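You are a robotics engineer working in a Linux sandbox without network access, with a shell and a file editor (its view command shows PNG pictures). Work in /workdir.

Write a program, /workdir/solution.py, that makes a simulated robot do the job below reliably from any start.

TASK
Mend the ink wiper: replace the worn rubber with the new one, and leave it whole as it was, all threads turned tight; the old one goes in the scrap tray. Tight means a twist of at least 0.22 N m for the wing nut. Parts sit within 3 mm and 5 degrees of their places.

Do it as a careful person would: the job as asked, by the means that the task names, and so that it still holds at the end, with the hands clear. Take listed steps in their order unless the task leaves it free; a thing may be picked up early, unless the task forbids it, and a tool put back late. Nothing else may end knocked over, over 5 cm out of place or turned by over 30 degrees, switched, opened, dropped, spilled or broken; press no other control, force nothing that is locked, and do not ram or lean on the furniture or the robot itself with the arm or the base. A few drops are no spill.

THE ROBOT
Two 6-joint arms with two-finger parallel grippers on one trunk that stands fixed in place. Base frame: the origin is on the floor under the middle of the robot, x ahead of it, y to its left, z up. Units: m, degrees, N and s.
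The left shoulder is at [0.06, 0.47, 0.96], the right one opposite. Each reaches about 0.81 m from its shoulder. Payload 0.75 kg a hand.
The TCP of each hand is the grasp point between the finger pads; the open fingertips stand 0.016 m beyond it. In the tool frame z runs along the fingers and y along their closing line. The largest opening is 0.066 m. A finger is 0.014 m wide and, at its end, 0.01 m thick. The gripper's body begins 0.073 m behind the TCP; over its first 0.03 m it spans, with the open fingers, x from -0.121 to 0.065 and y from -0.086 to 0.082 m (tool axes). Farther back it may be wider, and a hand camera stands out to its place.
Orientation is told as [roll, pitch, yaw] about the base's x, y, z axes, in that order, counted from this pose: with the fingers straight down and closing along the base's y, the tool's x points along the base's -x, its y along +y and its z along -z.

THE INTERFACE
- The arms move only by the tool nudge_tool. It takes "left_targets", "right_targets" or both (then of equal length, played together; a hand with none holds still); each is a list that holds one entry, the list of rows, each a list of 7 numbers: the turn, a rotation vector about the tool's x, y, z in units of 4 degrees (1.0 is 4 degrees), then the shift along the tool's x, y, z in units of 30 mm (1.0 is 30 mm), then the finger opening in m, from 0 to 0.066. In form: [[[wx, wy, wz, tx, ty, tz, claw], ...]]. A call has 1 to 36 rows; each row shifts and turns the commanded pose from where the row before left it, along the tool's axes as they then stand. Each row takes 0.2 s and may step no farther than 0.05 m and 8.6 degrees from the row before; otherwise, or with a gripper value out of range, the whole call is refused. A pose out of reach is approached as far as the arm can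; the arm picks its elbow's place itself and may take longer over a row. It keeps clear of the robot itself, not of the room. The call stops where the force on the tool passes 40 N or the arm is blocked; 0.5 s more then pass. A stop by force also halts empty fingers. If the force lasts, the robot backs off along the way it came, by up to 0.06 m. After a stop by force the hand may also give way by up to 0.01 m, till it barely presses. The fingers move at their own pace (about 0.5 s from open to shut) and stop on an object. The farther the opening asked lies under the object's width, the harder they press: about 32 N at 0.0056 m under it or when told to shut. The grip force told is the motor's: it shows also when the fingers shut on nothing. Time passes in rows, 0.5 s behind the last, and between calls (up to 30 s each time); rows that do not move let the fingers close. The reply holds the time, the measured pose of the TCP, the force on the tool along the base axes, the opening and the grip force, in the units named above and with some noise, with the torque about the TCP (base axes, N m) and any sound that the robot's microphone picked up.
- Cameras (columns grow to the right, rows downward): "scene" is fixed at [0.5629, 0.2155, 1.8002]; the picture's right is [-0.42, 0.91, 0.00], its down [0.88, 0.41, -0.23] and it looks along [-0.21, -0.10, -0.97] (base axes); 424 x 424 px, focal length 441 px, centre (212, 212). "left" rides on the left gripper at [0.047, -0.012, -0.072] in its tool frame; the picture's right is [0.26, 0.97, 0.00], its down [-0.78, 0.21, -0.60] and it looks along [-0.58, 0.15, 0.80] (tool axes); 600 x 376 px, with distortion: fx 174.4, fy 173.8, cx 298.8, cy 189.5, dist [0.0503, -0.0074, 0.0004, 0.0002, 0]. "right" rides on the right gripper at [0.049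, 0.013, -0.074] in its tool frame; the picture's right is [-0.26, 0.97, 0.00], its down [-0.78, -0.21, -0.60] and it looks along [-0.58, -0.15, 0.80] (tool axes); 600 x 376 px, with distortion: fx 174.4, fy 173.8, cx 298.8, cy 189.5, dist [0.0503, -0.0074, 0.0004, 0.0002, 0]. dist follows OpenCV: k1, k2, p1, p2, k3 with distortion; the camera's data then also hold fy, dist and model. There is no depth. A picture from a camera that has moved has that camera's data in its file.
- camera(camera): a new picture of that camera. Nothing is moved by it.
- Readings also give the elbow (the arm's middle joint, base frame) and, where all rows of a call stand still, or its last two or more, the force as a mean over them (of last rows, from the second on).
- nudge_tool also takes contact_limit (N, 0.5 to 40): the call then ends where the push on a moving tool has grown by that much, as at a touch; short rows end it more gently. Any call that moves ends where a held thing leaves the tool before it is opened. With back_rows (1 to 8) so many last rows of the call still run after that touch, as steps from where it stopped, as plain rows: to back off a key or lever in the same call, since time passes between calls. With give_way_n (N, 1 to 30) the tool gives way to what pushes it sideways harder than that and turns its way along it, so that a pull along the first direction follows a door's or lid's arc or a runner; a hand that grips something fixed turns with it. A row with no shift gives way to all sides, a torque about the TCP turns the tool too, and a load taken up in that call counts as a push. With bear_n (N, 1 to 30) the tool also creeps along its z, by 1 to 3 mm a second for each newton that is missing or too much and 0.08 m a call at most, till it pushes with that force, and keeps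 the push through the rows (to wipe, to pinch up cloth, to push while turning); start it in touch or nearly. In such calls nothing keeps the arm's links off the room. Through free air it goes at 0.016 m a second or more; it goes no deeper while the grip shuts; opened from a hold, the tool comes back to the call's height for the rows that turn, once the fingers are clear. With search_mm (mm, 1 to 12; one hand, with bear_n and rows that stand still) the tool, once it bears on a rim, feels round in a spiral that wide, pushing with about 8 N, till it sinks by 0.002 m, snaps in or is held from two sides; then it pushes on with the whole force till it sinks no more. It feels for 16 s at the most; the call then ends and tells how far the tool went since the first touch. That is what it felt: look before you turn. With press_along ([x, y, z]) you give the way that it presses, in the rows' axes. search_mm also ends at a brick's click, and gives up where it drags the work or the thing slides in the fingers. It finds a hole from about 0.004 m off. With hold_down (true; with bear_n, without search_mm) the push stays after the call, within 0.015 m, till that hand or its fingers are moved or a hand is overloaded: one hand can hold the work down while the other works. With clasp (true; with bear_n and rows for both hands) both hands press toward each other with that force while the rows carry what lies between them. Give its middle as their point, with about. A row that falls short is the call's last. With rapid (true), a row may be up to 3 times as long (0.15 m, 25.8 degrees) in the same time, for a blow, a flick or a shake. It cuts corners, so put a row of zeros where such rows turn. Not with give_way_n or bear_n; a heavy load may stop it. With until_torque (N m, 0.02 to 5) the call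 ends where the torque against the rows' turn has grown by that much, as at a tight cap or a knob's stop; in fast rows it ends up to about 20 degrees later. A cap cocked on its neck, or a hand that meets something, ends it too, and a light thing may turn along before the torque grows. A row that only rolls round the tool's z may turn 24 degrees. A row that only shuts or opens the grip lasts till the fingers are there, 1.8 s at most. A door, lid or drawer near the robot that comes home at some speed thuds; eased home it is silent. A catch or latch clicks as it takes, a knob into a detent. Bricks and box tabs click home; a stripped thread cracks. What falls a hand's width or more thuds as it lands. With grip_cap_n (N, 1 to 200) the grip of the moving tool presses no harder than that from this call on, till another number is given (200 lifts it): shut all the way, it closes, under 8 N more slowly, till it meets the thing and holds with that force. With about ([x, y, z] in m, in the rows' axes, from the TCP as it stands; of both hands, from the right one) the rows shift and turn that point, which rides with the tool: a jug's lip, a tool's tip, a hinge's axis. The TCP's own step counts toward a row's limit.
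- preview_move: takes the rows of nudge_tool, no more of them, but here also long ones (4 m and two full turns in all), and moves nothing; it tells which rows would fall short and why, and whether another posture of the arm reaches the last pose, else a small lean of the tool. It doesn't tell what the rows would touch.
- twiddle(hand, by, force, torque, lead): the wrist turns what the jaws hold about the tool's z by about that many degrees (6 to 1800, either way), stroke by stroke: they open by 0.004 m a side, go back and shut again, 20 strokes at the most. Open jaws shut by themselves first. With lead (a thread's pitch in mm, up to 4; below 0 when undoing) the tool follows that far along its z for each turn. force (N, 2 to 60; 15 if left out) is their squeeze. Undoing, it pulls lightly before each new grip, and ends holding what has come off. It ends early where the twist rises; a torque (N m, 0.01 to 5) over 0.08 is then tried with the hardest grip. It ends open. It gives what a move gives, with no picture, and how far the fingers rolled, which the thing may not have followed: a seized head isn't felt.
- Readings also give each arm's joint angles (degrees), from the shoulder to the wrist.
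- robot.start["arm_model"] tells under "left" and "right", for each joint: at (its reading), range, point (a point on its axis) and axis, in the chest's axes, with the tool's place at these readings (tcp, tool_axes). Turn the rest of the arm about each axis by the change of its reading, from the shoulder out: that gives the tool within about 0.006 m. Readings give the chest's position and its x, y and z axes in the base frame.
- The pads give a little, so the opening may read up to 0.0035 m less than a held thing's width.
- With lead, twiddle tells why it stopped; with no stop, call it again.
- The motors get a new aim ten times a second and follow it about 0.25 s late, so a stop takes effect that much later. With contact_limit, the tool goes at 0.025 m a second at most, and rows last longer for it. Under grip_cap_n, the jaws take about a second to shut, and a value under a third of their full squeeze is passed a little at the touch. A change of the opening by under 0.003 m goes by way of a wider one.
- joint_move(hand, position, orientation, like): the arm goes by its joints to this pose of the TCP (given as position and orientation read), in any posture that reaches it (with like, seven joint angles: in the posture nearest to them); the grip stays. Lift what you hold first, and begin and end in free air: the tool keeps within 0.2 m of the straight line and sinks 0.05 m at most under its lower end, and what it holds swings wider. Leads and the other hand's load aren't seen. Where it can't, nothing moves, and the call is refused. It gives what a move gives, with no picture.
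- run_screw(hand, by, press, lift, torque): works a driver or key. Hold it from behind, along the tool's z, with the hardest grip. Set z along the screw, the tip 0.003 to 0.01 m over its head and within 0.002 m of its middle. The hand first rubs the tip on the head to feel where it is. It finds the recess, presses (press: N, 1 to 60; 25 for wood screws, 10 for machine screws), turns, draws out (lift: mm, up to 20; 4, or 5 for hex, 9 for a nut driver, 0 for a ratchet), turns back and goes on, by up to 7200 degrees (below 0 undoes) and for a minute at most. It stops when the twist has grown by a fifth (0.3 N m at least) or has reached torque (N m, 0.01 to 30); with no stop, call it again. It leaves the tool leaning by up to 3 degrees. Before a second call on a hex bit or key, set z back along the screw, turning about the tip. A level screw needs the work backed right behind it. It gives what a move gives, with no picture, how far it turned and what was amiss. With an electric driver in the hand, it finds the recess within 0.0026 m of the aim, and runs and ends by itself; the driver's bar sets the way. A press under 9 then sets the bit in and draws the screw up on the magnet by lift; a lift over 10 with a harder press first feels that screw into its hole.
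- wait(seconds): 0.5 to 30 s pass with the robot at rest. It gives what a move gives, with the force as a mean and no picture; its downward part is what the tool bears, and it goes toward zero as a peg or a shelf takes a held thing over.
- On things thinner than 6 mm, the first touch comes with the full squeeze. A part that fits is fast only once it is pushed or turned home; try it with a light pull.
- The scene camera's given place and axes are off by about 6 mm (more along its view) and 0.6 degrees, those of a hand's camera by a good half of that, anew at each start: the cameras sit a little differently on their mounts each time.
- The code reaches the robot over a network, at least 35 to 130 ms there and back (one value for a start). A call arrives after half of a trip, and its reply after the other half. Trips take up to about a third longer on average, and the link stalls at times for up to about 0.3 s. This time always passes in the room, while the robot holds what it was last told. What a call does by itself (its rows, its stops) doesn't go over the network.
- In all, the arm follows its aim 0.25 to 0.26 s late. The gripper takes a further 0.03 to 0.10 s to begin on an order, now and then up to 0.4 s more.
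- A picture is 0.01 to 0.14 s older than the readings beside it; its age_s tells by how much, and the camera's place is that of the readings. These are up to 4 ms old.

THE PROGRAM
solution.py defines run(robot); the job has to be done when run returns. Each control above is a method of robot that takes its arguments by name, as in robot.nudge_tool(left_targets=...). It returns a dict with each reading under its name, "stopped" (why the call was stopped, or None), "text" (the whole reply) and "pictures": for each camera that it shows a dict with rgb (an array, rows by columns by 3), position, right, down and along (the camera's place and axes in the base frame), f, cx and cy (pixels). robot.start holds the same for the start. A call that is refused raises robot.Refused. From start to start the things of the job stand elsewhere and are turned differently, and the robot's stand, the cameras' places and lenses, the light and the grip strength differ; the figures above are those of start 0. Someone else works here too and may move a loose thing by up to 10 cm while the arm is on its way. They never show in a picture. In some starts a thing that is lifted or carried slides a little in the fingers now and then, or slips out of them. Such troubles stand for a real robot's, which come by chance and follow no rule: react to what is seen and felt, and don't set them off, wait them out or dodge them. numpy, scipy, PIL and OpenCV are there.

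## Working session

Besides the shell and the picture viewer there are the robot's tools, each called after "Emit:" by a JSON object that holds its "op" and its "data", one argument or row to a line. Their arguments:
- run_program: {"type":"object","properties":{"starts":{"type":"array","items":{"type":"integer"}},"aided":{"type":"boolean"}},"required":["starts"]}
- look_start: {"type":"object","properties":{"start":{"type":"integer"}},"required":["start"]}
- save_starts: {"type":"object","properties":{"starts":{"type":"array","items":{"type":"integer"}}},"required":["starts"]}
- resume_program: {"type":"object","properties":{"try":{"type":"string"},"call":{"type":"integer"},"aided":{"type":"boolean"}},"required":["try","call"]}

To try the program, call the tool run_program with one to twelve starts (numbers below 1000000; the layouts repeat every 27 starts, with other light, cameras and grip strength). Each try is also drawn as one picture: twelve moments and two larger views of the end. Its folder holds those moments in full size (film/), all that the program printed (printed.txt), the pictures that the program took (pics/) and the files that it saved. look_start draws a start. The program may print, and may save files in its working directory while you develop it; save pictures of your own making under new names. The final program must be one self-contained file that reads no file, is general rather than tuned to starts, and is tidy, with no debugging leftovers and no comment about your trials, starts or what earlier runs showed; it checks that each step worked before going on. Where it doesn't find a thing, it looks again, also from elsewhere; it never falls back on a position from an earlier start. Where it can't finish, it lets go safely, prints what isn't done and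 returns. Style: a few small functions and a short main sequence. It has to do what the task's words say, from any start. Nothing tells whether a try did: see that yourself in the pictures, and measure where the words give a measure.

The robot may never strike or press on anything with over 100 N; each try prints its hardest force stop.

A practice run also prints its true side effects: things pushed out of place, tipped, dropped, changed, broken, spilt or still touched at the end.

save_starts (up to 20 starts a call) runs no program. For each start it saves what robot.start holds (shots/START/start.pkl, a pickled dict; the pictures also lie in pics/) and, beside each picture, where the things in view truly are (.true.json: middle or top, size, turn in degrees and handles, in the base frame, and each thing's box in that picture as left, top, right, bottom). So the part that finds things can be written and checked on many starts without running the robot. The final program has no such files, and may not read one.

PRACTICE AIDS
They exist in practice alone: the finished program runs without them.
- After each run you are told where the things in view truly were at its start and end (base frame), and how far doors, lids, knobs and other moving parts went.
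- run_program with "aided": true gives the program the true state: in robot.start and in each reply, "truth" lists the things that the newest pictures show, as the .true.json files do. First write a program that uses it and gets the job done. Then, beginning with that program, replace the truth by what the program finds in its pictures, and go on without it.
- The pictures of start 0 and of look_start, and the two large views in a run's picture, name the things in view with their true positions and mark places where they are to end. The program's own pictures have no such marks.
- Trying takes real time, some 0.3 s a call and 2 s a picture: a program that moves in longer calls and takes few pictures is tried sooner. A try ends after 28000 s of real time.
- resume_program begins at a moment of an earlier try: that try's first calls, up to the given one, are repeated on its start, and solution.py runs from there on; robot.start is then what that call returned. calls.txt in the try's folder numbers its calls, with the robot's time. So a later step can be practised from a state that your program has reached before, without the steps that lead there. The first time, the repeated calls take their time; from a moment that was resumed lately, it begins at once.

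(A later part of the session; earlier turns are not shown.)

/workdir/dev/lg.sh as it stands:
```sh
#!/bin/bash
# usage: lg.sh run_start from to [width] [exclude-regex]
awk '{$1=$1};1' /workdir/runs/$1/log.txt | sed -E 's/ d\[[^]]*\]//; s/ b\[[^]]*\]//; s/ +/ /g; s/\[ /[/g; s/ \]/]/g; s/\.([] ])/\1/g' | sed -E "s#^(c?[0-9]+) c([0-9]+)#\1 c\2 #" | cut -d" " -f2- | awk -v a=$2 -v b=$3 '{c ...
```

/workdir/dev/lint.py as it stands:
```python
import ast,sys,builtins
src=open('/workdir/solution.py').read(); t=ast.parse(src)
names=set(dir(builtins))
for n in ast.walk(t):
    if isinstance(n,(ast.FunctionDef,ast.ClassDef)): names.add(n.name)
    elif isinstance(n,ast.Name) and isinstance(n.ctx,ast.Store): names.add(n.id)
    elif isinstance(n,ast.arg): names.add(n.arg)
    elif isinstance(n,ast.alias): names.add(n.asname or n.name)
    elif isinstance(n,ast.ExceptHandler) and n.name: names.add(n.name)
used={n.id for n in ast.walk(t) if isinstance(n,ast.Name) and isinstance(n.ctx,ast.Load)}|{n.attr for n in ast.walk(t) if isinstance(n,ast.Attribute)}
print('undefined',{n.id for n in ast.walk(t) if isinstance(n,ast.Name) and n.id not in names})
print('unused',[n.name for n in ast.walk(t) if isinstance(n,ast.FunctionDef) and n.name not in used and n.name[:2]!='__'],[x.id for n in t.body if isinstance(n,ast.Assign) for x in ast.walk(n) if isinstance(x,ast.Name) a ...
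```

```bash
cd /workdir/dev; cat show.py; python show.py 035_start275 707 709 903 905; ./lg.sh 035_start288 539 663 150 | head -48
```

```text
exec(open('/workdir/dev/dbg.py').read())
run=sys.argv[1]; S=pickle.load(open(f'/workdir/runs/{run}/shots.pkl','rb')); ims=[]
pics=sorted(glob.glob(f'/workdir/runs/{run}/pics/*_*.png'),key=lambda p:int(p.split('/')[-1].split('_')[0]))
def B(bs): return [Box(*b) for b in bs]
def getview(s):
    own=[p for p in pics if p.endswith(s['side']+'.png') and not p.split('/')[-1].startswith('000')]
    v=load(own[[x['call'] for x in S if x['side']==s['side']].index(s['call'])]); v.pose=s['tool']@s['mount']; mask_fingers(v,s['tool'],s['width']); return v
if __name__=='__main__' and len(sys.argv)>2:
  for c in map(int,sys.argv[2:]):
    s=[x for x in S if x['call']==c][0]; v=getview(s); im=cv2.resize(np.clip(v.rgb[:,:,::-1],0,255).astype(np.uint8),None,fx=2,fy=2,interpolation=cv2.INTER_CUBIC)
    for k,(kind,name,boxes,guess,others,vp) in enumerate(s['fits']):
        v.pose=vp; pose=s['found'][k][1] if k<len(s['found']) else guess; boxes=B(boxes); others=[(B(b),p) for b,p in others]
        if name=='wing nut':
            o=nut_outline(v,pose,np.zeros(2),im.shape[:2],2); cv2.drawContours(im,cv2.findContours(o,1,1)[0],-1,(0,255,0),1); continue
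        P,n,ch,al=expected_edges(v,boxes,pose,others)
        P=P[:,:3]
        if not len(P): continue
        uv=v.pixels(apply(pose,P)); off,met=snap(v,uv,n,ch,2)
        for q,m,o in zip(uv,met,off): cv2.circle(im,tuple(np.round(((q+.5)*2-.5)*16).astype(int)),20,(255,0,0) if m and abs(o)<1 else (0,0,255) if m else (255,0,255),-1,cv2.LINE_AA,4)
    im=im[100:,200:1000].copy(); cv2.putText(im,str(c),(5,25),0,.8,(0,255,255),2); ims.append(im)
  sheet(ims,2 if len(ims)>1 else 1)
c539  locate worn rubber [1.6 0.8 -5.6 -0.3 -0.4 -0.4] s0.95 n157 k1 [402 -326.5 752.4 -163.2] worn[396 -328 758]y-163.0t0
c539  locate scrap tray [0.5 -0.4 -1.4 0.4 -0.2 0] s0.79 n291 k2 [400.5 -314.5 748.6 17.2] scrap[399 -327 765]y-73.0t0
c539  relate -> False [252.6 123.7 3.8 -0.2 -0.6 -61.5] true [251.3 125.6 8 -61]t0
c539  ===== fit new rubber
c539  survey
c542  examine new rubber
c544  locate new rubber [12.6 0.3 6.4 1.4 -5.8 0.9] s0.98 n226 k1 [382.3 148.3 768.4 -115] new[371 150 769]y-117.0t5
c544  relate -> False [-208.2 8.2 18.4 0.6 -5.9 -13.4] true [-218.1 7.3 19 -15]t5
c544  leg left g0.4 [332 -54 760 -101.7] True
c544  take left new rubber g0.4
c546  locate new rubber [3.2 5.3 4 0.3 -0.7 -0.8] s0.91 n153 k1 [385.8 143.6 772.8 -115.8] new[371 150 769]y-117.0t5
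c548  locate new rubber [-1.6 -0.2 -0.1 0.2 -0.1 0.2] s0.90 n145 k1 [386.3 145.1 772.5 -115.6] new[371 150 769]y-117.0t5
c555  creep 61.6>39.4 of 38.8 [-0.2 -0.5 0] tilt0.6
c560  creep 40.1>35.3 of 35.8 [-0.7 0.1 -0.1] tilt0.8
c562  closed w49.3 [-11.4 -10.4 14.2]
c566  creep 35.0>45.6 of 45.0 [-0.1 0.5 0] tilt0.1
c567  regard [-0.6 0.6 0.5 2.2 -0.2 0.4] s0.95 n144 k4 rel [-206.7 14.5 33.2 3.2 -7.2 -13.6] true [-216.6 9.7 31 -15]t5
c567  leg left g0.4 [332 -54 760 -101.7] True
c567  seat left
c571  locate wiper [0.3 4.4 3.8 1 -0.4 0.6] s0.97 n129 k2
c571  regard [-0.3 -0.4 -6.9 -2 3.6 -0.3] s0.98 n147 k4 rel [0.3 -48.8 45.3 -2.6 3.6 -0.9] true [-0.4 -48.7 48 -1]t4
c573  locate wiper [-0.1 0.7 -0.4 0.4 -0 0.1] s0.96 n138 k2
c573  regard [0.1 0 -0.1 -0 -0.1 -0] s0.99 n140 k4 rel [0.7 -46.5 50.8 -0.6 0.1 -0.1] true [0 -46.5 53 0]t0
c575  locate wiper [4.5 0.3 0 0 -0 0.1] s1.00 n43 k2
c575  regard [0.1 0 0.1 -0.1 0.1 -0] s1.00 n139 k4 rel [-5.3 -0.1 49.7 -0.1 -0.2 -0.3] true [-2.9 0.9 52 0]t0
c583  creep 70.4>56.1 of 56.0 [0.8 0.3 -0.1] tilt0.5
c584  locate wiper [-1.2 0.5 0.3 0 0 0.1] s0.85 n80 k2
c584  regard [-0.1 -0 -0 -0.2 -0 -0] s1.00 n137 k4 rel [1.7 -1.2 35.9 0.2 -1.2 -0] true [3.4 0.2 39 0]t1
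c591  creep 56.1>54.9 of 27.0 TOUCH [0.8 1.1 0.2] tilt0.5
c594  creep 54.9>55.3 of 55.9 [-0.5 0 -0.2] tilt0.3
c595  locate wiper [2.6 0.3 0.4 0 0 0.2] s0.89 n83 k2
c595  regard [0.1 0 -0.2 0.1 1.6 0] s0.96 n135 k4 rel [-2.7 0.1 34.7 -0.4 -0 0] true [1.8 1.9 38 1]t0
c602  creep 55.0>54.2 of 26.9 TOUCH [-0.7 1 0] tilt0.4
c606  creep 54.2>55.3 of 55.9 [-0.2 -0.7 0.3] tilt0.4
c607  locate wiper [-1.6 -0.5 -0.2 -0 -0 -0.1] s0.92 n80 k2
c607  regard [-0.3 -0 0 0.1 0.8 -0] s0.99 n136 k4 rel [1.5 0.4 35.5 0.1 -0 -0.2] true [4.1 1.4 38 0]t1
c616  creep 55.0>54.6 of 27.0 TOUCH [-1 0.6 0.1] tilt0.6
c618  creep 54.6>55.7 of 55.8 [1.2 -0.1 -0] tilt1.4
c619  locate wiper [-0.3 -1.3 0.4 0 0 0] s0.92 n83 k2
c619  regard [-0.1 0 0.1 0.1 0 -0] s1.00 n137 k4 rel [-0.9 -0.3 35.2 -1.2 0 -0] true [2.2 -0 38 1]t1
c621  creep 55.3>54.7 of 27.1 TOUCH [-0.4 -0.1 0.4] tilt0.3
c623  creep 54.7>56.2 of 56.1 [-0.2 0.8 -0.2] tilt0.3
c624  locate wiper [1.2 -0.4 0.5 0.1 -0 -0.5] s0.94 n78 k2
c624  regard [0.1 0 0.1 0 -0.2 0] s1.00 n139 k4 rel [-0.4 1.9 35.8 -1 -0.6 0.7] true [3.4 2.3 39 0]t0
c628  creep 56.2>54.0 of 26.9 TOUCH [0.3 0.3 -0] tilt0.2
c632  creep 54.0>55.5 of 55.9 [0.2 -0.3 0.5] tilt0.6
c633  locate wiper [-1.4 -0.3 -0.1 -0 0 0.4] s0.92 n87 k2
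c633  regard [-0.1 0 -0.1 0 0.3 -0] s1.00 n138 k4 rel [1 -1.2 35.5 -1 -0.1 -0.9] true [3.6 -0.8 39 0]t1
```

View /workdir/dev/a.png

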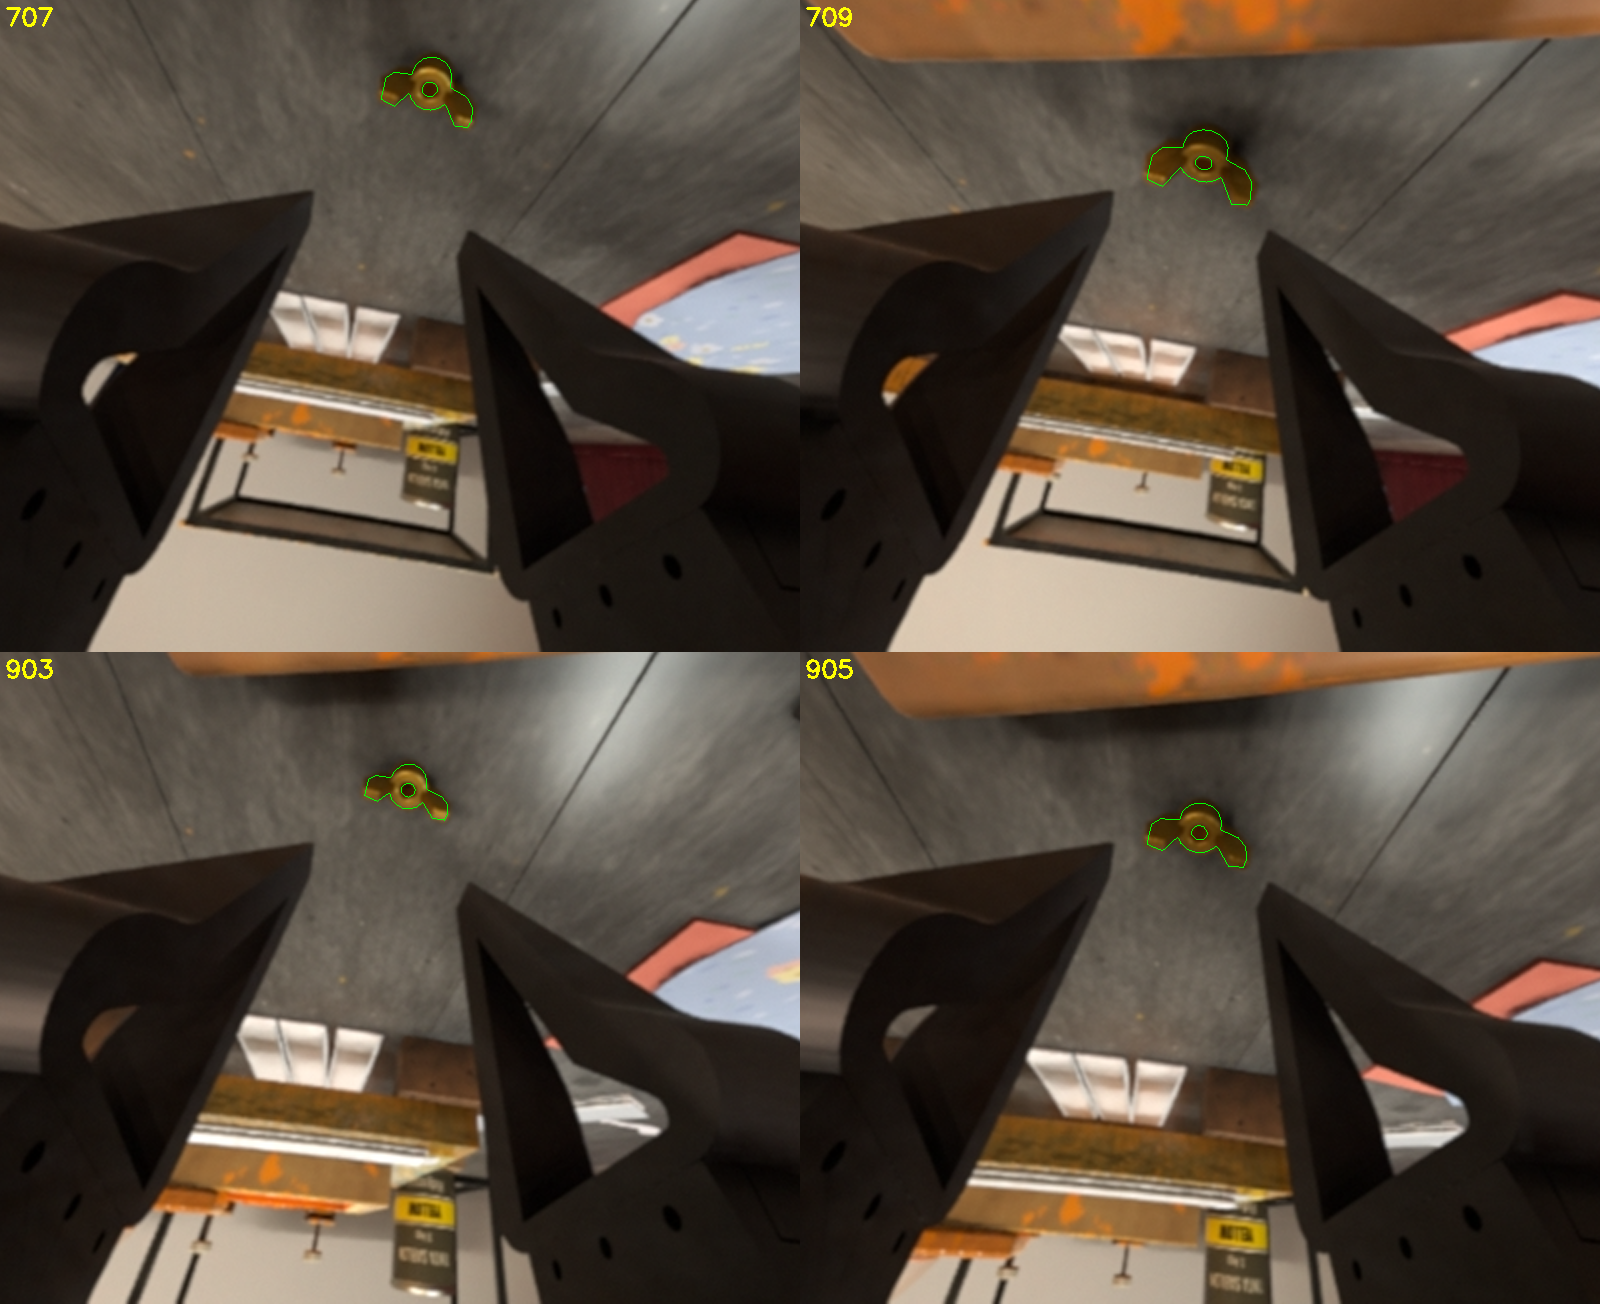

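```bash
cd /workdir/dev; sed -i 's/im=im\[100:,200:1000\].copy()/im=im[:600].copy() if WIDE else im[100:,200:1000].copy()/; s/^run=sys.argv\[1\]/import os; WIDE=os.environ.get("WIDE"); run=sys.argv[1]/' show.py; WIDE=1 python show.py 035_start288 573 595; python -c "
import cv2,numpy as np
i=cv2.imread('a.png'); cv2.imwrite('a.png',np.vstack([i[:,:1200],i[:,1200:]]))"; cat an73.py | head -40
```

```text
exec(open('/workdir/dev/dbg.py').read())
from multiprocessing import Pool
I=pickle.load(open('nuts.pkl','rb'))
def one(n):
    i=I[n]; rng=np.random.default_rng(n); b=Bench(); part=b.nuts[0]; part.mounted=False; others=[(BX(x),p) for x,p in i['others']]
    T=[np.array(t['centre']) for t in i['truth']]
    if not T: return None
    t=min(T,key=lambda c:np.linalg.norm(c[:2]-i['guess'][:2,3])); out=[]; po=[]
    w=[p for x,p in others if len(x)>5 and x[0].stuff=='wood'][0]; d=unit((w[:3,3]-t)*(1,1,0))*.08
    for mode in range(3):
        v=iview(i); part.pose=i['guess'] if mode==0 else flat(shift(*(t+d)),BENCH)
        if mode==2: cv2.circle(v.clear,tuple(v.pixels(t).round().astype(int).tolist()),45,0,-1)
        f=b.locate(v,part,others,UNSURE,(NEAR,FAR)); out.append((f.share,np.linalg.norm(f.pose[:2,3]-t[:2])*1000,(f.pose[2,3]-BENCH)*1000,min(np.linalg.norm(f.pose[:2,3]-c[:2]) for c in T)*1000)); po.append(f.pose)
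    return out,po
with Pool(2) as p: L=p.map(one,range(len(I)))
PO=[l and l[1] for l in L]; L=[l and l[0] for l in L]
idx=[n for n,l in enumerate(L) if l]; A=np.array([L[n] for n in idx])
for m,nm in enumerate(('as run','moved','hidden')):
    ok=A[:,m,1]<28; print(nm,'right',ok.sum(),'share',np.percentile(A[ok,m,0],[0,5,50]) if ok.any() else '','wrong',[(idx[k],round(A[k,m,0],2),round(A[k,m,2]),'other'*int(A[k,m,3]<28)) for k in np.flatnonzero(~ok&(A[:,m,0]>.35))],'none',(~ok&(A[:,m,0]<=.35)).sum())
ims=[]
for m in (1,2):
  for k in np.flatnonzero((A[:,m,1]>=28)&(A[:,m,0]>.35)):
    v=iview(I[idx[k]]); P=PO[idx[k]][m]; c=v.pixels(P[:3,3]).round().astype(int); im=cv2.resize(v.rgb[:,:,::-1].astype(np.uint8),None,fx=2,fy=2)
    cv2.drawContours(im,cv2.findContours(nut_outline(v,P,np.zeros(2),im.shape[:2],2),1,1)[0],-1,(0,255,0),1)
    im=cv2.copyMakeBorder(im,300,300,300,300,0)[2*c[1]+180:2*c[1]+420,2*c[0]+180:2*c[0]+420].copy(); cv2.putText(im,f'{m} {idx[k]} {A[k,m,0]:.2f}',(5,20),0,.6,(0,255,255),2); ims.append(im)
if ims: sheet(ims[:28],7)
```

View /workdir/dev/a.png

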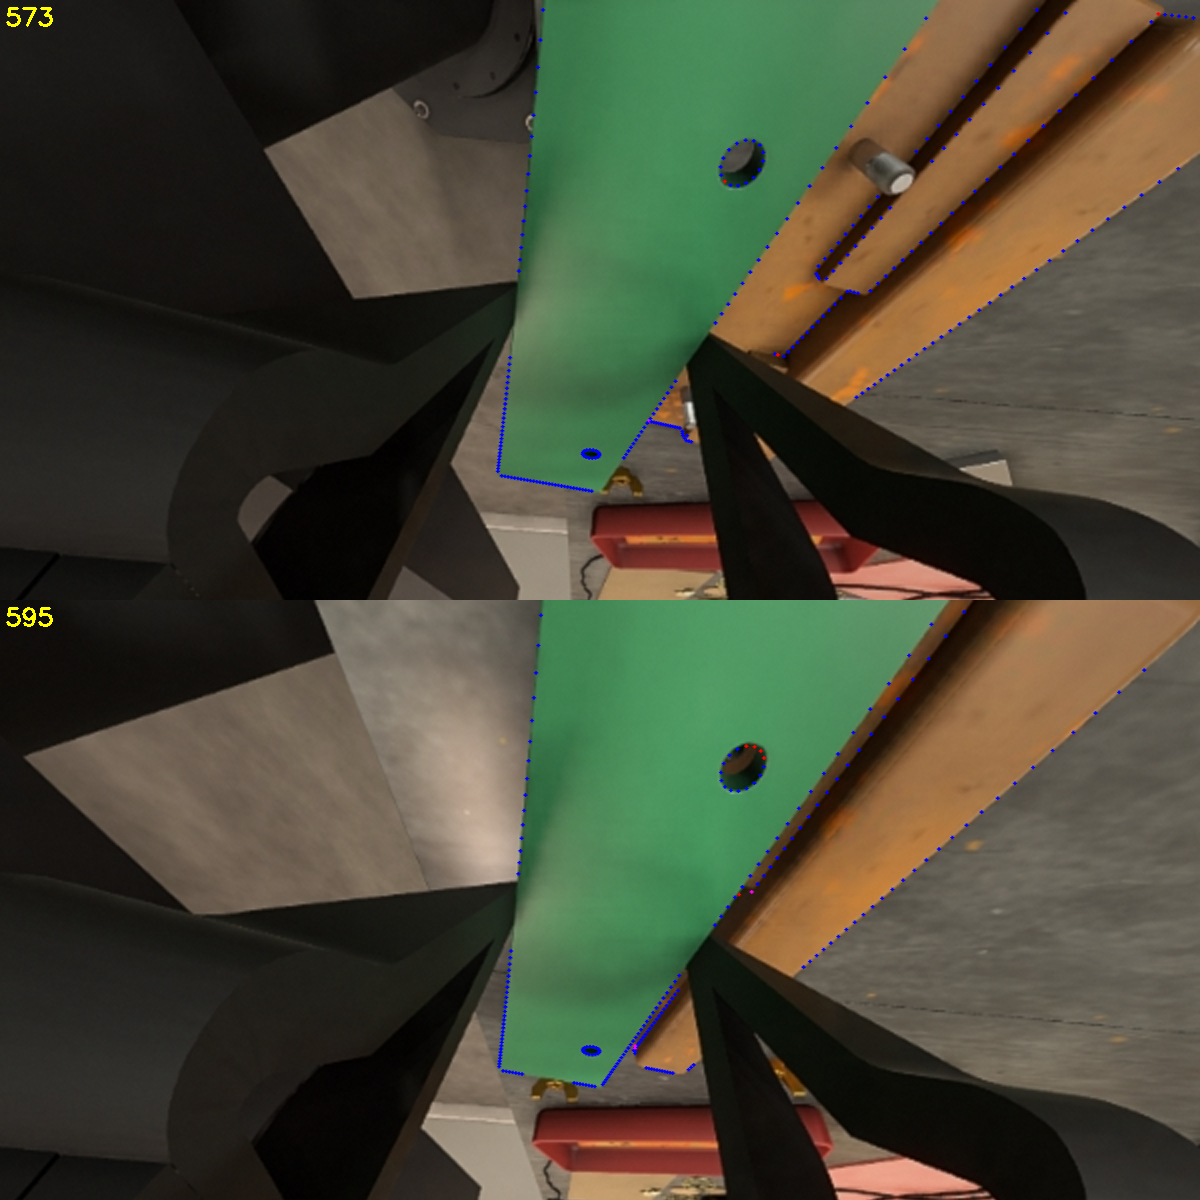

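```bash
cd /workdir/dev; ls -la p*.py final.sh mkdev.sh; wc -l p*.py; cat final.sh; cat mkdev.sh; ls /workdir/runs | tail -20
```

```text
-rwxr-xr-x 1 agent agent   364 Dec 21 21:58 final.sh
-rwxr-xr-x 1 agent agent   404 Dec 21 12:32 mkdev.sh
-rw-r--r-- 1 agent agent  2044 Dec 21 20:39 p1_base.py
-rw-r--r-- 1 agent agent 16017 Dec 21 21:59 p2_vision.py
-rw-r--r-- 1 agent agent  3373 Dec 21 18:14 p2b_fingers.py
-rw-r--r-- 1 agent agent  4816 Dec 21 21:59 p2c_nut.py
-rw-r--r-- 1 agent agent 16070 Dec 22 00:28 p3_arm.py
-rw-r--r-- 1 agent agent 13985 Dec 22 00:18 p4_bench.py
-rw-r--r-- 1 agent agent 11183 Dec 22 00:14 p5_plan.py
-rw-r--r-- 1 agent agent 12170 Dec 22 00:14 p6_job.py
-rw-r--r-- 1 agent agent  7666 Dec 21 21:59 p7_nuts.py
-rw-r--r-- 1 agent agent  6724 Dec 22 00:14 p8_main.py
-rw-r--r-- 1 agent agent  4246 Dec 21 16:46 plansim.py
-rw-r--r-- 1 agent agent  5004 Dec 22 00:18 plansim2.py
    92 p1_base.py
   287 p2_vision.py
    57 p2b_fingers.py
    87 p2c_nut.py
   300 p3_arm.py
   246 p4_bench.py
   214 p5_plan.py
   251 p6_job.py
   153 p7_nuts.py
   154 p8_main.py
    60 plansim.py
    73 plansim2.py
  1974 total
#!/bin/bash
cd /workdir/dev; python - <<'P'
names='p1_base p2_vision p2b_fingers p2c_nut p3_arm p4_bench p5_plan p6_job p7_nuts p8_main'.split()
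open('../solution.py','w').write('\n\n\n'.join(open(n+'.py').read().strip('\n') for n in names)+'\n')
P
python -m py_compile ../solution.py; python lint.py; wc -l ../solution.py; awk 'length>125' ../solution.py | wc -l
#!/bin/bash
# usage: mkdev.sh [resume state file or -] [detail 0/1] [extra files]
cd /workdir/dev; r=${1:--}; [ "$r" = - ] && echo "RESUME=None" > z_cfg.py || echo "RESUME='/workdir/runs/$r'" > z_cfg.py; echo "DETAIL=${2:-0}" >> z_cfg.py
./mk.sh p1_base.py p2_vision.py p2b_fingers.py p2c_nut.py p3_arm.py p4_bench.py p5_plan.py p6_job.py p7_nuts.py p8_main.py z_cfg.py z_log.py "${@:3}"; python lint.py
033_start127
033_start128
033_start130
033_start131
034_start270
034_start272
034_start273
034_start275
034_start276
034_start278
034_start279
034_start281
034_start282
034_start285
034_start288
034_start292
035_start272
035_start275
035_start279
035_start288
```

```bash
cd /workdir/dev; cat p1_base.py p2_vision.py
```

```text
"""Mend the ink wiper: nuts off, bar off, worn rubber to the tray, new rubber on, bar on, nuts tight."""
from collections import namedtuple
from itertools import product

import cv2
import numpy as np
from scipy.ndimage import map_coordinates
from scipy.spatial.transform import Rotation

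# ---------------------------------------------------------------- frames


def frame(rot=np.eye(3), at=(0, 0, 0)):
    T = np.eye(4)
    T[:3, :3], T[:3, 3] = rot, at
    return T


def shift(x=0, y=0, z=0):
    return frame(at=(x, y, z))


def turn(axes, degrees):
    return frame(Rotation.from_euler(axes, degrees, degrees=True).as_matrix())


def twist(v):
    return frame(Rotation.from_rotvec(v[3:]).as_matrix(), v[:3])


def rotvec(T):
    return Rotation.from_matrix(T[:3, :3]).as_rotvec()


def inv(T):
    return frame(T[:3, :3].T, -T[:3, :3].T @ T[:3, 3])


def apply(T, points):
    return np.asarray(points) @ T[:3, :3].T + T[:3, 3]


def unit(v):
    return v / np.maximum(np.linalg.norm(v, axis=-1, keepdims=True), 1e-12)


def heading(T):
    return np.degrees(np.arctan2(T[1, 0], T[0, 0]))


def gap(A, B):
    return np.linalg.norm(A[:3, 3] - B[:3, 3])


def angle(A, B):
    return np.degrees(np.linalg.norm(rotvec(inv(A) @ B)))


def slant(A, B):
    """The angle between the z axes of two poses."""
    return np.degrees(np.arccos(np.clip(A[:3, 2] @ B[:3, 2], -1, 1)))


def near(A, B, distance, degrees):
    return gap(A, B) < distance and angle(A, B) < degrees


def wrap(degrees):
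    return (degrees + 180) % 360 - 180


def flat(T, height):
    """The level pose at this height that lies under or over a pose."""
    return shift(*T[:2, 3], height) @ turn('z', heading(T))


def blend(A, B, part):
    return frame(A[:3, :3] @ Rotation.from_rotvec(part * rotvec(inv(A) @ B)).as_matrix(),
                 A[:3, 3] + part * (B[:3, 3] - A[:3, 3]))


DOWN = frame(np.diag([-1.0, 1.0, -1.0]))


class Trouble(Exception):
    """A step could not be done."""


class NoWay(Trouble):
    """There is no room or reach for a move."""


# ---------------------------------------------------------------- the parts, as boxes
# Each has x along its length, y toward the handle's grip, and its origin underneath, between the studs.

Box = namedtuple('Box', 'low high stuff radius hole', defaults=(0.0, 0.0))
BENCH = 0.75
STUD, STUD_TOP = 0.055, 0.033
BED, THICK = 0.010, 0.008
SEATED, FREE, PITCH = 0.026, 0.032, 0.001  # a nut's height when tight and when off its thread
HANDLE = [Box((-.09, -.0135, 0), (.09, .031, BED), 'wood'),
          Box((-.09, .014, BED), (-.02, .031, .018), 'wood'),
          Box((.02, .014, BED), (.09, .031, .018), 'wood'),
          Box((-.09, .031, 0), (.09, .061, .028), 'wood', radius=.005),
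          *(Box((x - .003, -.003, BED), (x + .003, .003, STUD_TOP), 'stud') for x in (-STUD, STUD))]
WORN = [Box((-.09, -.0365, 0), (.09, .0135, THICK), 'worn')]
NEW = [Box((-.09, -.0365, 0), (.09, .0135, THICK), 'new', hole=.0035)]
BAR = [Box((-.09, -.013, 0), (.09, .013, THICK), 'steel', hole=.0035)]
NUT = [Box((-.016, -.016, 0), (.016, .016, .02), 'nut')]
HELD_NUT = [Box((-.008, -.008, 0), (.008, .008, .01), 'nut'), Box((-.017, -.003, .004), (.017, .003, .021), 'nut')]
TRAY = [Box((-.115, -.055, 0), (.115, .055, .004), 'red'),
        *(Box((-.115, y - .002, 0), (.115, y + .002, .03), 'red') for y in (-.053, .053)),
        *(Box((x - .002, -.055, 0), (x + .002, .055, .03), 'red') for x in (-.113, .113))]
BOARD = [Box((-.11, -.08, 0), (.11, .08, .008), 'bench'),
         *(Box((x - .0055, -.053, .008), (x + .0055, .053, .018), 'ridge') for x in (-.076, .076))]
TABLE = [Box((-2, -2, -.01), (2, 2, 0), 'bench')]
RING = np.array([(np.cos(a), np.sin(a), 0) for a in np.arange(16) * np.pi / 8])
UNDRAWN = ('stud', 'nut')  # their boxes only hide what is behind them
# Rough colour of the top and of the sides.
COLOURS = {'bench': [(115, 112, 108)] * 2, 'wood': [(220, 155, 100), (120, 80, 45)],
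           'worn': [(245, 150, 55), (140, 70, 20)], 'new': [(80, 165, 105), (40, 95, 58)],
           'steel': [(235, 230, 228), (115, 100, 90)], 'red': [(200, 80, 75), (130, 40, 40)],
           'ridge': [(240, 200, 150), (140, 100, 60)], 'stud': [(np.nan,) * 3] * 2, 'nut': [(200, np.nan, 40)] * 2}


def extent(box, degrees):
    """How wide and how high a box stands when it is tilted about its length."""
    return (np.abs(turn('x', degrees)[:3, :3]) @ np.subtract(box.high, box.low))[1:]


def placed(boxes, x=0, y=0, z=0):
    return [b._replace(low=np.add(b.low, (x, y, z)), high=np.add(b.high, (x, y, z))) for b in boxes]


# ---------------------------------------------------------------- pictures


class View:
    """A picture with its lens, and with the camera's place in the base frame."""

    def __init__(self, picture):
        self.rgb = picture['rgb'].astype(np.float32)
        self.focal = np.array([picture['f'], picture.get('fy', picture['f'])])
        self.centre = np.array([picture['cx'], picture['cy']])
        self.dist = np.array(picture.get('dist', np.zeros(5)), float)
        axes = np.array([picture['right'], picture['down'], picture['along']]).T
        self.pose = frame(Rotation.from_matrix(axes).as_matrix(), picture['position'])
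        self.clear = np.ones(self.rgb.shape[:2], np.float32)

    def pixels(self, points):
        """Where points of the base frame show."""
        p = apply(inv(self.pose), points)
        x, y = (p[..., i] / np.maximum(p[..., 2], 1e-3) for i in (0, 1))
        k1, k2, p1, p2, k3 = self.dist
        r = np.minimum(x * x + y * y, 6)
        g = 1 + r * (k1 + r * (k2 + r * k3))
        bent = [x * g + 2 * p1 * x * y + p2 * (r + 2 * x * x), y * g + p1 * (r + 2 * y * y) + 2 * p2 * x * y]
        return np.stack(bent, -1) * self.focal + self.centre

    def rays(self, pixels):
        lens = np.array([[self.focal[0], 0, self.centre[0]], [0, self.focal[1], self.centre[1]], [0, 0, 1]])
        flat = cv2.undistortPointsIter(np.asarray(pixels, float).reshape(-1, 1, 2), lens, self.dist,
                                       None, None, (cv2.TERM_CRITERIA_COUNT, 12, 0)).reshape(-1, 2)
        return unit(np.c_[flat, np.ones(len(flat))] @ self.pose[:3, :3].T)

    def on_plane(self, pixels, plane):
        """Where these pixels lie on the x-y plane of a frame, in that frame."""
        eye, rays = apply(inv(plane), self.pose[:3, 3]), self.rays(pixels) @ plane[:3, :3]
        return eye - rays * (eye[2] / rays[:, 2:])

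    def shows(self, pixels):
        return sample(self.clear, pixels) > .99


def sample(image, pixels):
    if image.ndim == 3:
        return np.stack([sample(image[..., c], pixels) for c in range(image.shape[2])], -1)
    return map_coordinates(image, [pixels[..., 1], pixels[..., 0]], order=1)


def cast(bodies, eye, rays):
    """The distance at which each ray meets a box of these (boxes, pose) pairs, and the colour there."""
    far = np.full(len(rays), np.inf)
    colour = np.tile(np.array(COLOURS['bench'][0], float), (len(rays), 1))
    for boxes, pose in bodies:
        start, ways = apply(inv(pose), eye), rays @ pose[:3, :3] + 1e-12
        for box in boxes:
            a = (np.add(box.low, .3 * box.radius) - start) / ways
            b = (np.subtract(box.high, .3 * box.radius) - start) / ways
            entry = np.minimum(a, b)
            near = entry.max(1)
            hit = (near > 0) & (near < np.maximum(a, b).min(1)) & (near < far)
            far[hit] = near[hit]
            (top, side), face = np.array(COLOURS[box.stuff], float), entry.argmax(1)[hit]
            upward = -np.sign(ways[hit, face]) * pose[2, face]
            colour[hit] = side + np.maximum(upward, 0)[:, None] * (top - side)
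            x, y, _ = (start + ways * near[:, None]).T
            colour[hit & (np.hypot(np.abs(x) - STUD, y) < box.hole)] = 40
    return far, colour


def box_edges(box, eye, spacing):
    """Points along the edges of a box that face the eye, each with its edge's direction."""
    corners = np.array([np.add(box.low, box.radius), np.subtract(box.high, box.radius)])
    faces = np.array([eye < corners[0], eye > corners[1]])
    for x in (-STUD, STUD) if box.hole else ():
        yield np.c_[RING * box.hole + (x, 0, box.high[2]), np.roll(RING, 4, 0)]
    for axis in range(3):
        i, j = (axis + 1) % 3, (axis + 2) % 3
        along = np.arange(corners[0, axis] + .002, corners[1, axis] - .0015, spacing / (1 if axis == 0 else 2))
        for a, b in ((0, 0), (0, 1), (1, 0), (1, 1)):
            seen = int(faces[a, i]) + int(faces[b, j])
            if seen == 0 or (seen == 2 and box.radius) or not len(along):
                continue
            points, way, out = np.zeros((len(along), 3)), np.eye(3)[axis], np.zeros(3)
            points[:, axis], points[:, i], points[:, j] = along, corners[a, i], corners[b, j]
            out[i], out[j] = 2 * a - 1, 2 * b - 1
            side = unit(np.cross(way, points[0] - eye))
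            yield np.c_[points + box.radius * side * np.sign(side @ out), np.tile(way, (len(along), 1))]


def across(view, points, ways):
    """The pixels of edge points, and the direction across each edge in the picture."""
    pixels = view.pixels(points)
    run = unit(view.pixels(points + 1e-4 * ways) - pixels)
    return pixels, np.c_[run[:, 1], -run[:, 0]]


def expected_edges(view, boxes, pose, others):
    """A body's visible edge points with their edges' directions, the change of colour across each, and its weight."""
    eye, bodies = view.pose[:3, 3], [(boxes, pose), *others]
    found = np.vstack([np.c_[e, np.full(len(e), box.radius)] for box in boxes if box.stuff not in UNDRAWN
                       for e in box_edges(box, apply(inv(pose), eye), .003)])
    points = apply(pose, found[:, :3])
    pixels, normals = across(view, points, found[:, 3:6] @ pose[:3, :3].T)
    distance = np.linalg.norm(points - eye, axis=1)
    free = cast(bodies, eye, unit(points - eye))[0] > distance - .002 - found[:, 6]
    free &= view.shows(pixels - 3 * normals) & view.shows(pixels + 3 * normals)
    slack = (.5 * found[:, 6] * view.focal[0] / distance)[free, None]  # a rounded edge lies off its box's
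    found, pixels, normals = found[free], pixels[free], normals[free]
    if not len(found):
        return found, normals, np.zeros((0, 3)), np.zeros(0)
    a, b, c, d = (cast(bodies, eye, view.rays(pixels + (k + np.sign(k) * slack) * normals))[1]
                  for k in (-3, -1.2, 1.2, 3))
    keep = np.abs(c - b).sum(1) > 40
    alone = np.where(np.abs(a - b).sum(1) + np.abs(d - c).sum(1) < 1, 1, .4)
    return found[keep], normals[keep], (c - b)[keep], alone[keep]


def snap(view, pixels, normals, change, reach):
    """The offset from each pixel to the likeliest step of the expected kind, and whether there is one."""
    probe = change - .8 * change.mean(1, keepdims=True)
    probe /= (probe * change).sum(1, keepdims=True)
    steps = np.arange(-reach - 2, reach + 2.01, .5)
    profile = (sample(view.rgb, pixels[:, None] + normals[:, None] * steps[:, None]) * probe[:, None]).sum(2)
    rise, steps = profile[:, 4:] - profile[:, :-4], steps[2:-2]
    peak = (rise[:, 1:-1] >= rise[:, :-2]) & (rise[:, 1:-1] > rise[:, 2:])
    score = np.where(peak, rise[:, 1:-1] * np.exp(-.5 * (steps[1:-1] / reach) ** 2), 0)
    n, k = np.arange(len(pixels)), score.argmax(1) + 1
    a, b, c = rise[n, k - 1], rise[n, k], rise[n, k + 1]
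    offset = steps[k] + .25 * (a - c) / np.minimum(a - 2 * b + c, -1e-9)
    return offset, (score.max(1) > .12) & view.shows(pixels + normals * offset[:, None])


def settle(misses, scatter, weights, scale, x):
    """Robust least squares for a small twist x, kept near zero by its likely scatter."""
    for _ in range(4):
        miss = misses(x)
        slope = np.stack([(misses(x + d) - miss) / 1e-6 for d in 1e-6 * np.eye(len(x))], 1)
        w = weights / (1 + (miss / scale) ** 2) ** 2 / max(scale, 1) ** 2
        normal = slope.T @ (slope * w[:, None]) + np.diag(1 / np.square(scatter))
        x = x - np.linalg.solve(normal, slope.T @ (w * miss) + x / np.square(scatter))
    return x, misses(x)


Fit = namedtuple('Fit', 'pose share count')
# How far a body may be off its guess, along and about its axes; its height and tilt are known more or less well.
UNSURE, FAIR, SURE = ((.01, .01, z, tilt, tilt, .1) for z, tilt in ((.01, .1), (.003, .015), (.0006, .003)))
LYING, IN_GRIP = (.01, .01, .01, .02, .1, .1), (.006, .002, .003, .04, .1, .02)


def fit_edges(view, boxes, guess, others, scatter):
    """Refine a body's pose by its edges; share tells how many were met, of those along it and across it alike."""
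    x = np.zeros(6)
    for reach in (8, 8, 6, 4, 3, 2, 2):
        edges, normals, change, alone = expected_edges(view, boxes, guess @ twist(x), others)
        points, lengthwise = edges[:, :3], edges[:, 3] == 1
        if len(points) < 12:
            return Fit(guess, 0, 0)
        pixels = view.pixels(apply(guess @ twist(x), points))
        offset, met = snap(view, pixels, normals, change, reach)
        pixels += normals * offset[:, None]
        x, miss = settle(lambda v: ((view.pixels(apply(guess @ twist(v), points)) - pixels) * normals).sum(1),
                         scatter, met * alone, reach / 2.5, x)
    good = met & (np.abs(miss) < 1)
    shares = [np.average(good[kind], weights=alone[kind]) if kind.sum() > 5 else .3
              for kind in (lengthwise, ~lengthwise)]
    return Fit(guess @ twist(x), np.mean(shares), int(good.sum()))


def plan(view, plane, half, grain):
    """The picture as seen from straight above a plane (rows along its y), and where it is known."""
    x, y = np.meshgrid(*(np.arange(-h, h + grain / 2, grain) for h in np.broadcast_to(half, 2)))
    points = apply(plane, np.stack([x, y, 0 * x], -1))
    pixels = view.pixels(points)
    ahead = unit(points - view.pose[:3, 3]) @ view.pose[:3, 2] > .4
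    return sample(view.rgb, pixels), view.shows(pixels) & ahead


def kinds(rgb, known, grain):
    """Masks of the colours that matter, judged against the grey of the bench."""
    level = rgb.mean(-1)
    dull = known & (np.ptp(rgb, axis=-1) < .3 * level) & (level > 30) & (level < 200)
    grey = np.median(rgb[dull], 0) if dull.sum() > 30 else np.full(3, 110.)
    r, g, b = np.moveaxis(rgb * grey.mean() / grey, -1, 0)
    warm = (r - b > .2 * r + 8) & (g - b > .28 * (r - b)) & (r > .9 * g)
    ground = cv2.morphologyEx(r, cv2.MORPH_OPEN, np.ones((int(.011 / grain) * 2 + 1,) * 2))
    masks = {'ridge': (r > 1.2 * ground + 8) & (r > 1.05 * b) & (g > .72 * r) & (g < 1.05 * r),
             'wood': warm, 'worn': warm * np.where(b < .38 * r, 1, .6), 'new': g - np.maximum(r, .9 * b) > .14 * g + 4,
             'red': (r - b > .25 * r + 8) & ~warm & (r > 1.3 * g),
             'steel': (level > min(1.35 * grey.mean(), 225)) & (np.abs(r - b) < .2 * r + 8) & (g < 1.1 * r)}
    return {name: 1. * mask * known for name, mask in masks.items()}


def stencil(boxes, degrees, grain):
    """For each stuff, where a turned body shows it from above; 'rim' is a band around the body."""
    n = int(.125 / grain)
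    x, y = np.meshgrid(*[np.arange(-n, n + 1) * grain] * 2)
    p = np.stack([x, y], -1) @ turn('z', degrees)[:2, :2]
    tops, rim = {}, np.zeros(x.shape, bool)
    for box in sorted(boxes, key=lambda b: b.high[2]):
        outside = np.maximum(box.low[:2] - p, p - box.high[:2]).max(-1)
        tops = {stuff: mask & (outside > 0) for stuff, mask in tops.items()}
        tops[box.stuff] = tops.get(box.stuff, False) | (outside <= 0)
        rim |= outside < .01
    return tops, rim & ~np.any(list(tops.values()), 0)


def search(view, boxes, plane, reach, swing, grain=.002):
    """Slide and turn a body's outline over a plane to where the colours match; the pose and the match."""
    boxes = [b for b in boxes if b.stuff not in (*UNDRAWN, 'bench')]
    height = max(b.high[2] for b in boxes) - .002
    rgb, known = plan(view, plane @ shift(z=height), np.add(reach, int(.125 / grain) * grain), grain)
    masks, best = kinds(rgb, known, grain), (-np.inf, None)
    coloured = np.max([masks[b.stuff] for b in boxes if b.stuff != 'steel'] or [masks['steel']], 0) == 1
    for degrees in np.arange(-swing, swing + .5, min(swing / 4, 4)):
        tops, rim = stencil(boxes, degrees, grain)
        layers = [(masks[stuff] - known * (masks[stuff] + masks['new'] == 0), top) for stuff, top in tops.items()]
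        layers.append((-1. * coloured, rim))
        score = sum(cv2.matchTemplate(a.astype(np.float32), b.astype(np.float32), cv2.TM_CCORR) for a, b in layers)
        row, column = np.unravel_index(score.argmax(), score.shape)
        x, y = (np.array([column, row]) - (np.array(score.shape[::-1]) - 1) / 2) * grain
        match = score.max() / sum(top.sum() for top in tops.values())
        if match > best[0]:
            best = match, plane @ shift(x, y) @ turn('z', degrees)
    return best[1], best[0]


def leaning(view, boxes, level):
    """Poses in which a strip that shows about at this level pose may stand on the bench and lean on something."""
    middle, eye = shift(*np.add(*boxes[0][:2]) / 2), view.pose[:3, 3]
    ray = (level @ middle)[:3, 3] - eye
    for tilt in (32, -32, 55, -55, 80, -80):
        height = BENCH + extent(boxes[0], tilt)[1] / 2
        plane = shift(*eye + ray * (height - eye[2]) / ray[2]) @ turn('xz', (tilt, heading(level))) @ inv(middle)
        pose = search(view, boxes, plane, .03, 4)[0]
        yield right_way_round(view, pose) if boxes is NEW else pose


def right_way_round(view, pose):
    """Of the two ways that a rubber may lie in its outline, the one that has its holes on the dark spots."""
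    level = cv2.GaussianBlur(view.rgb[..., 1], (0, 0), .7)
    patch = np.vstack([RING * r for r in (0, .002, .004, .006)])

    def darkness(way):
        around = [sample(level, view.pixels(apply(way, patch + (x, 0, THICK)))) + 1 for x in (-STUD, STUD)]
        return sum(1 - a.min() / np.median(a[-16:]) for a in around if a.min() > 1)

    return max(pose, pose @ shift(y=NEW[0].low[1] + NEW[0].high[1]) @ turn('z', 180), key=darkness)
```

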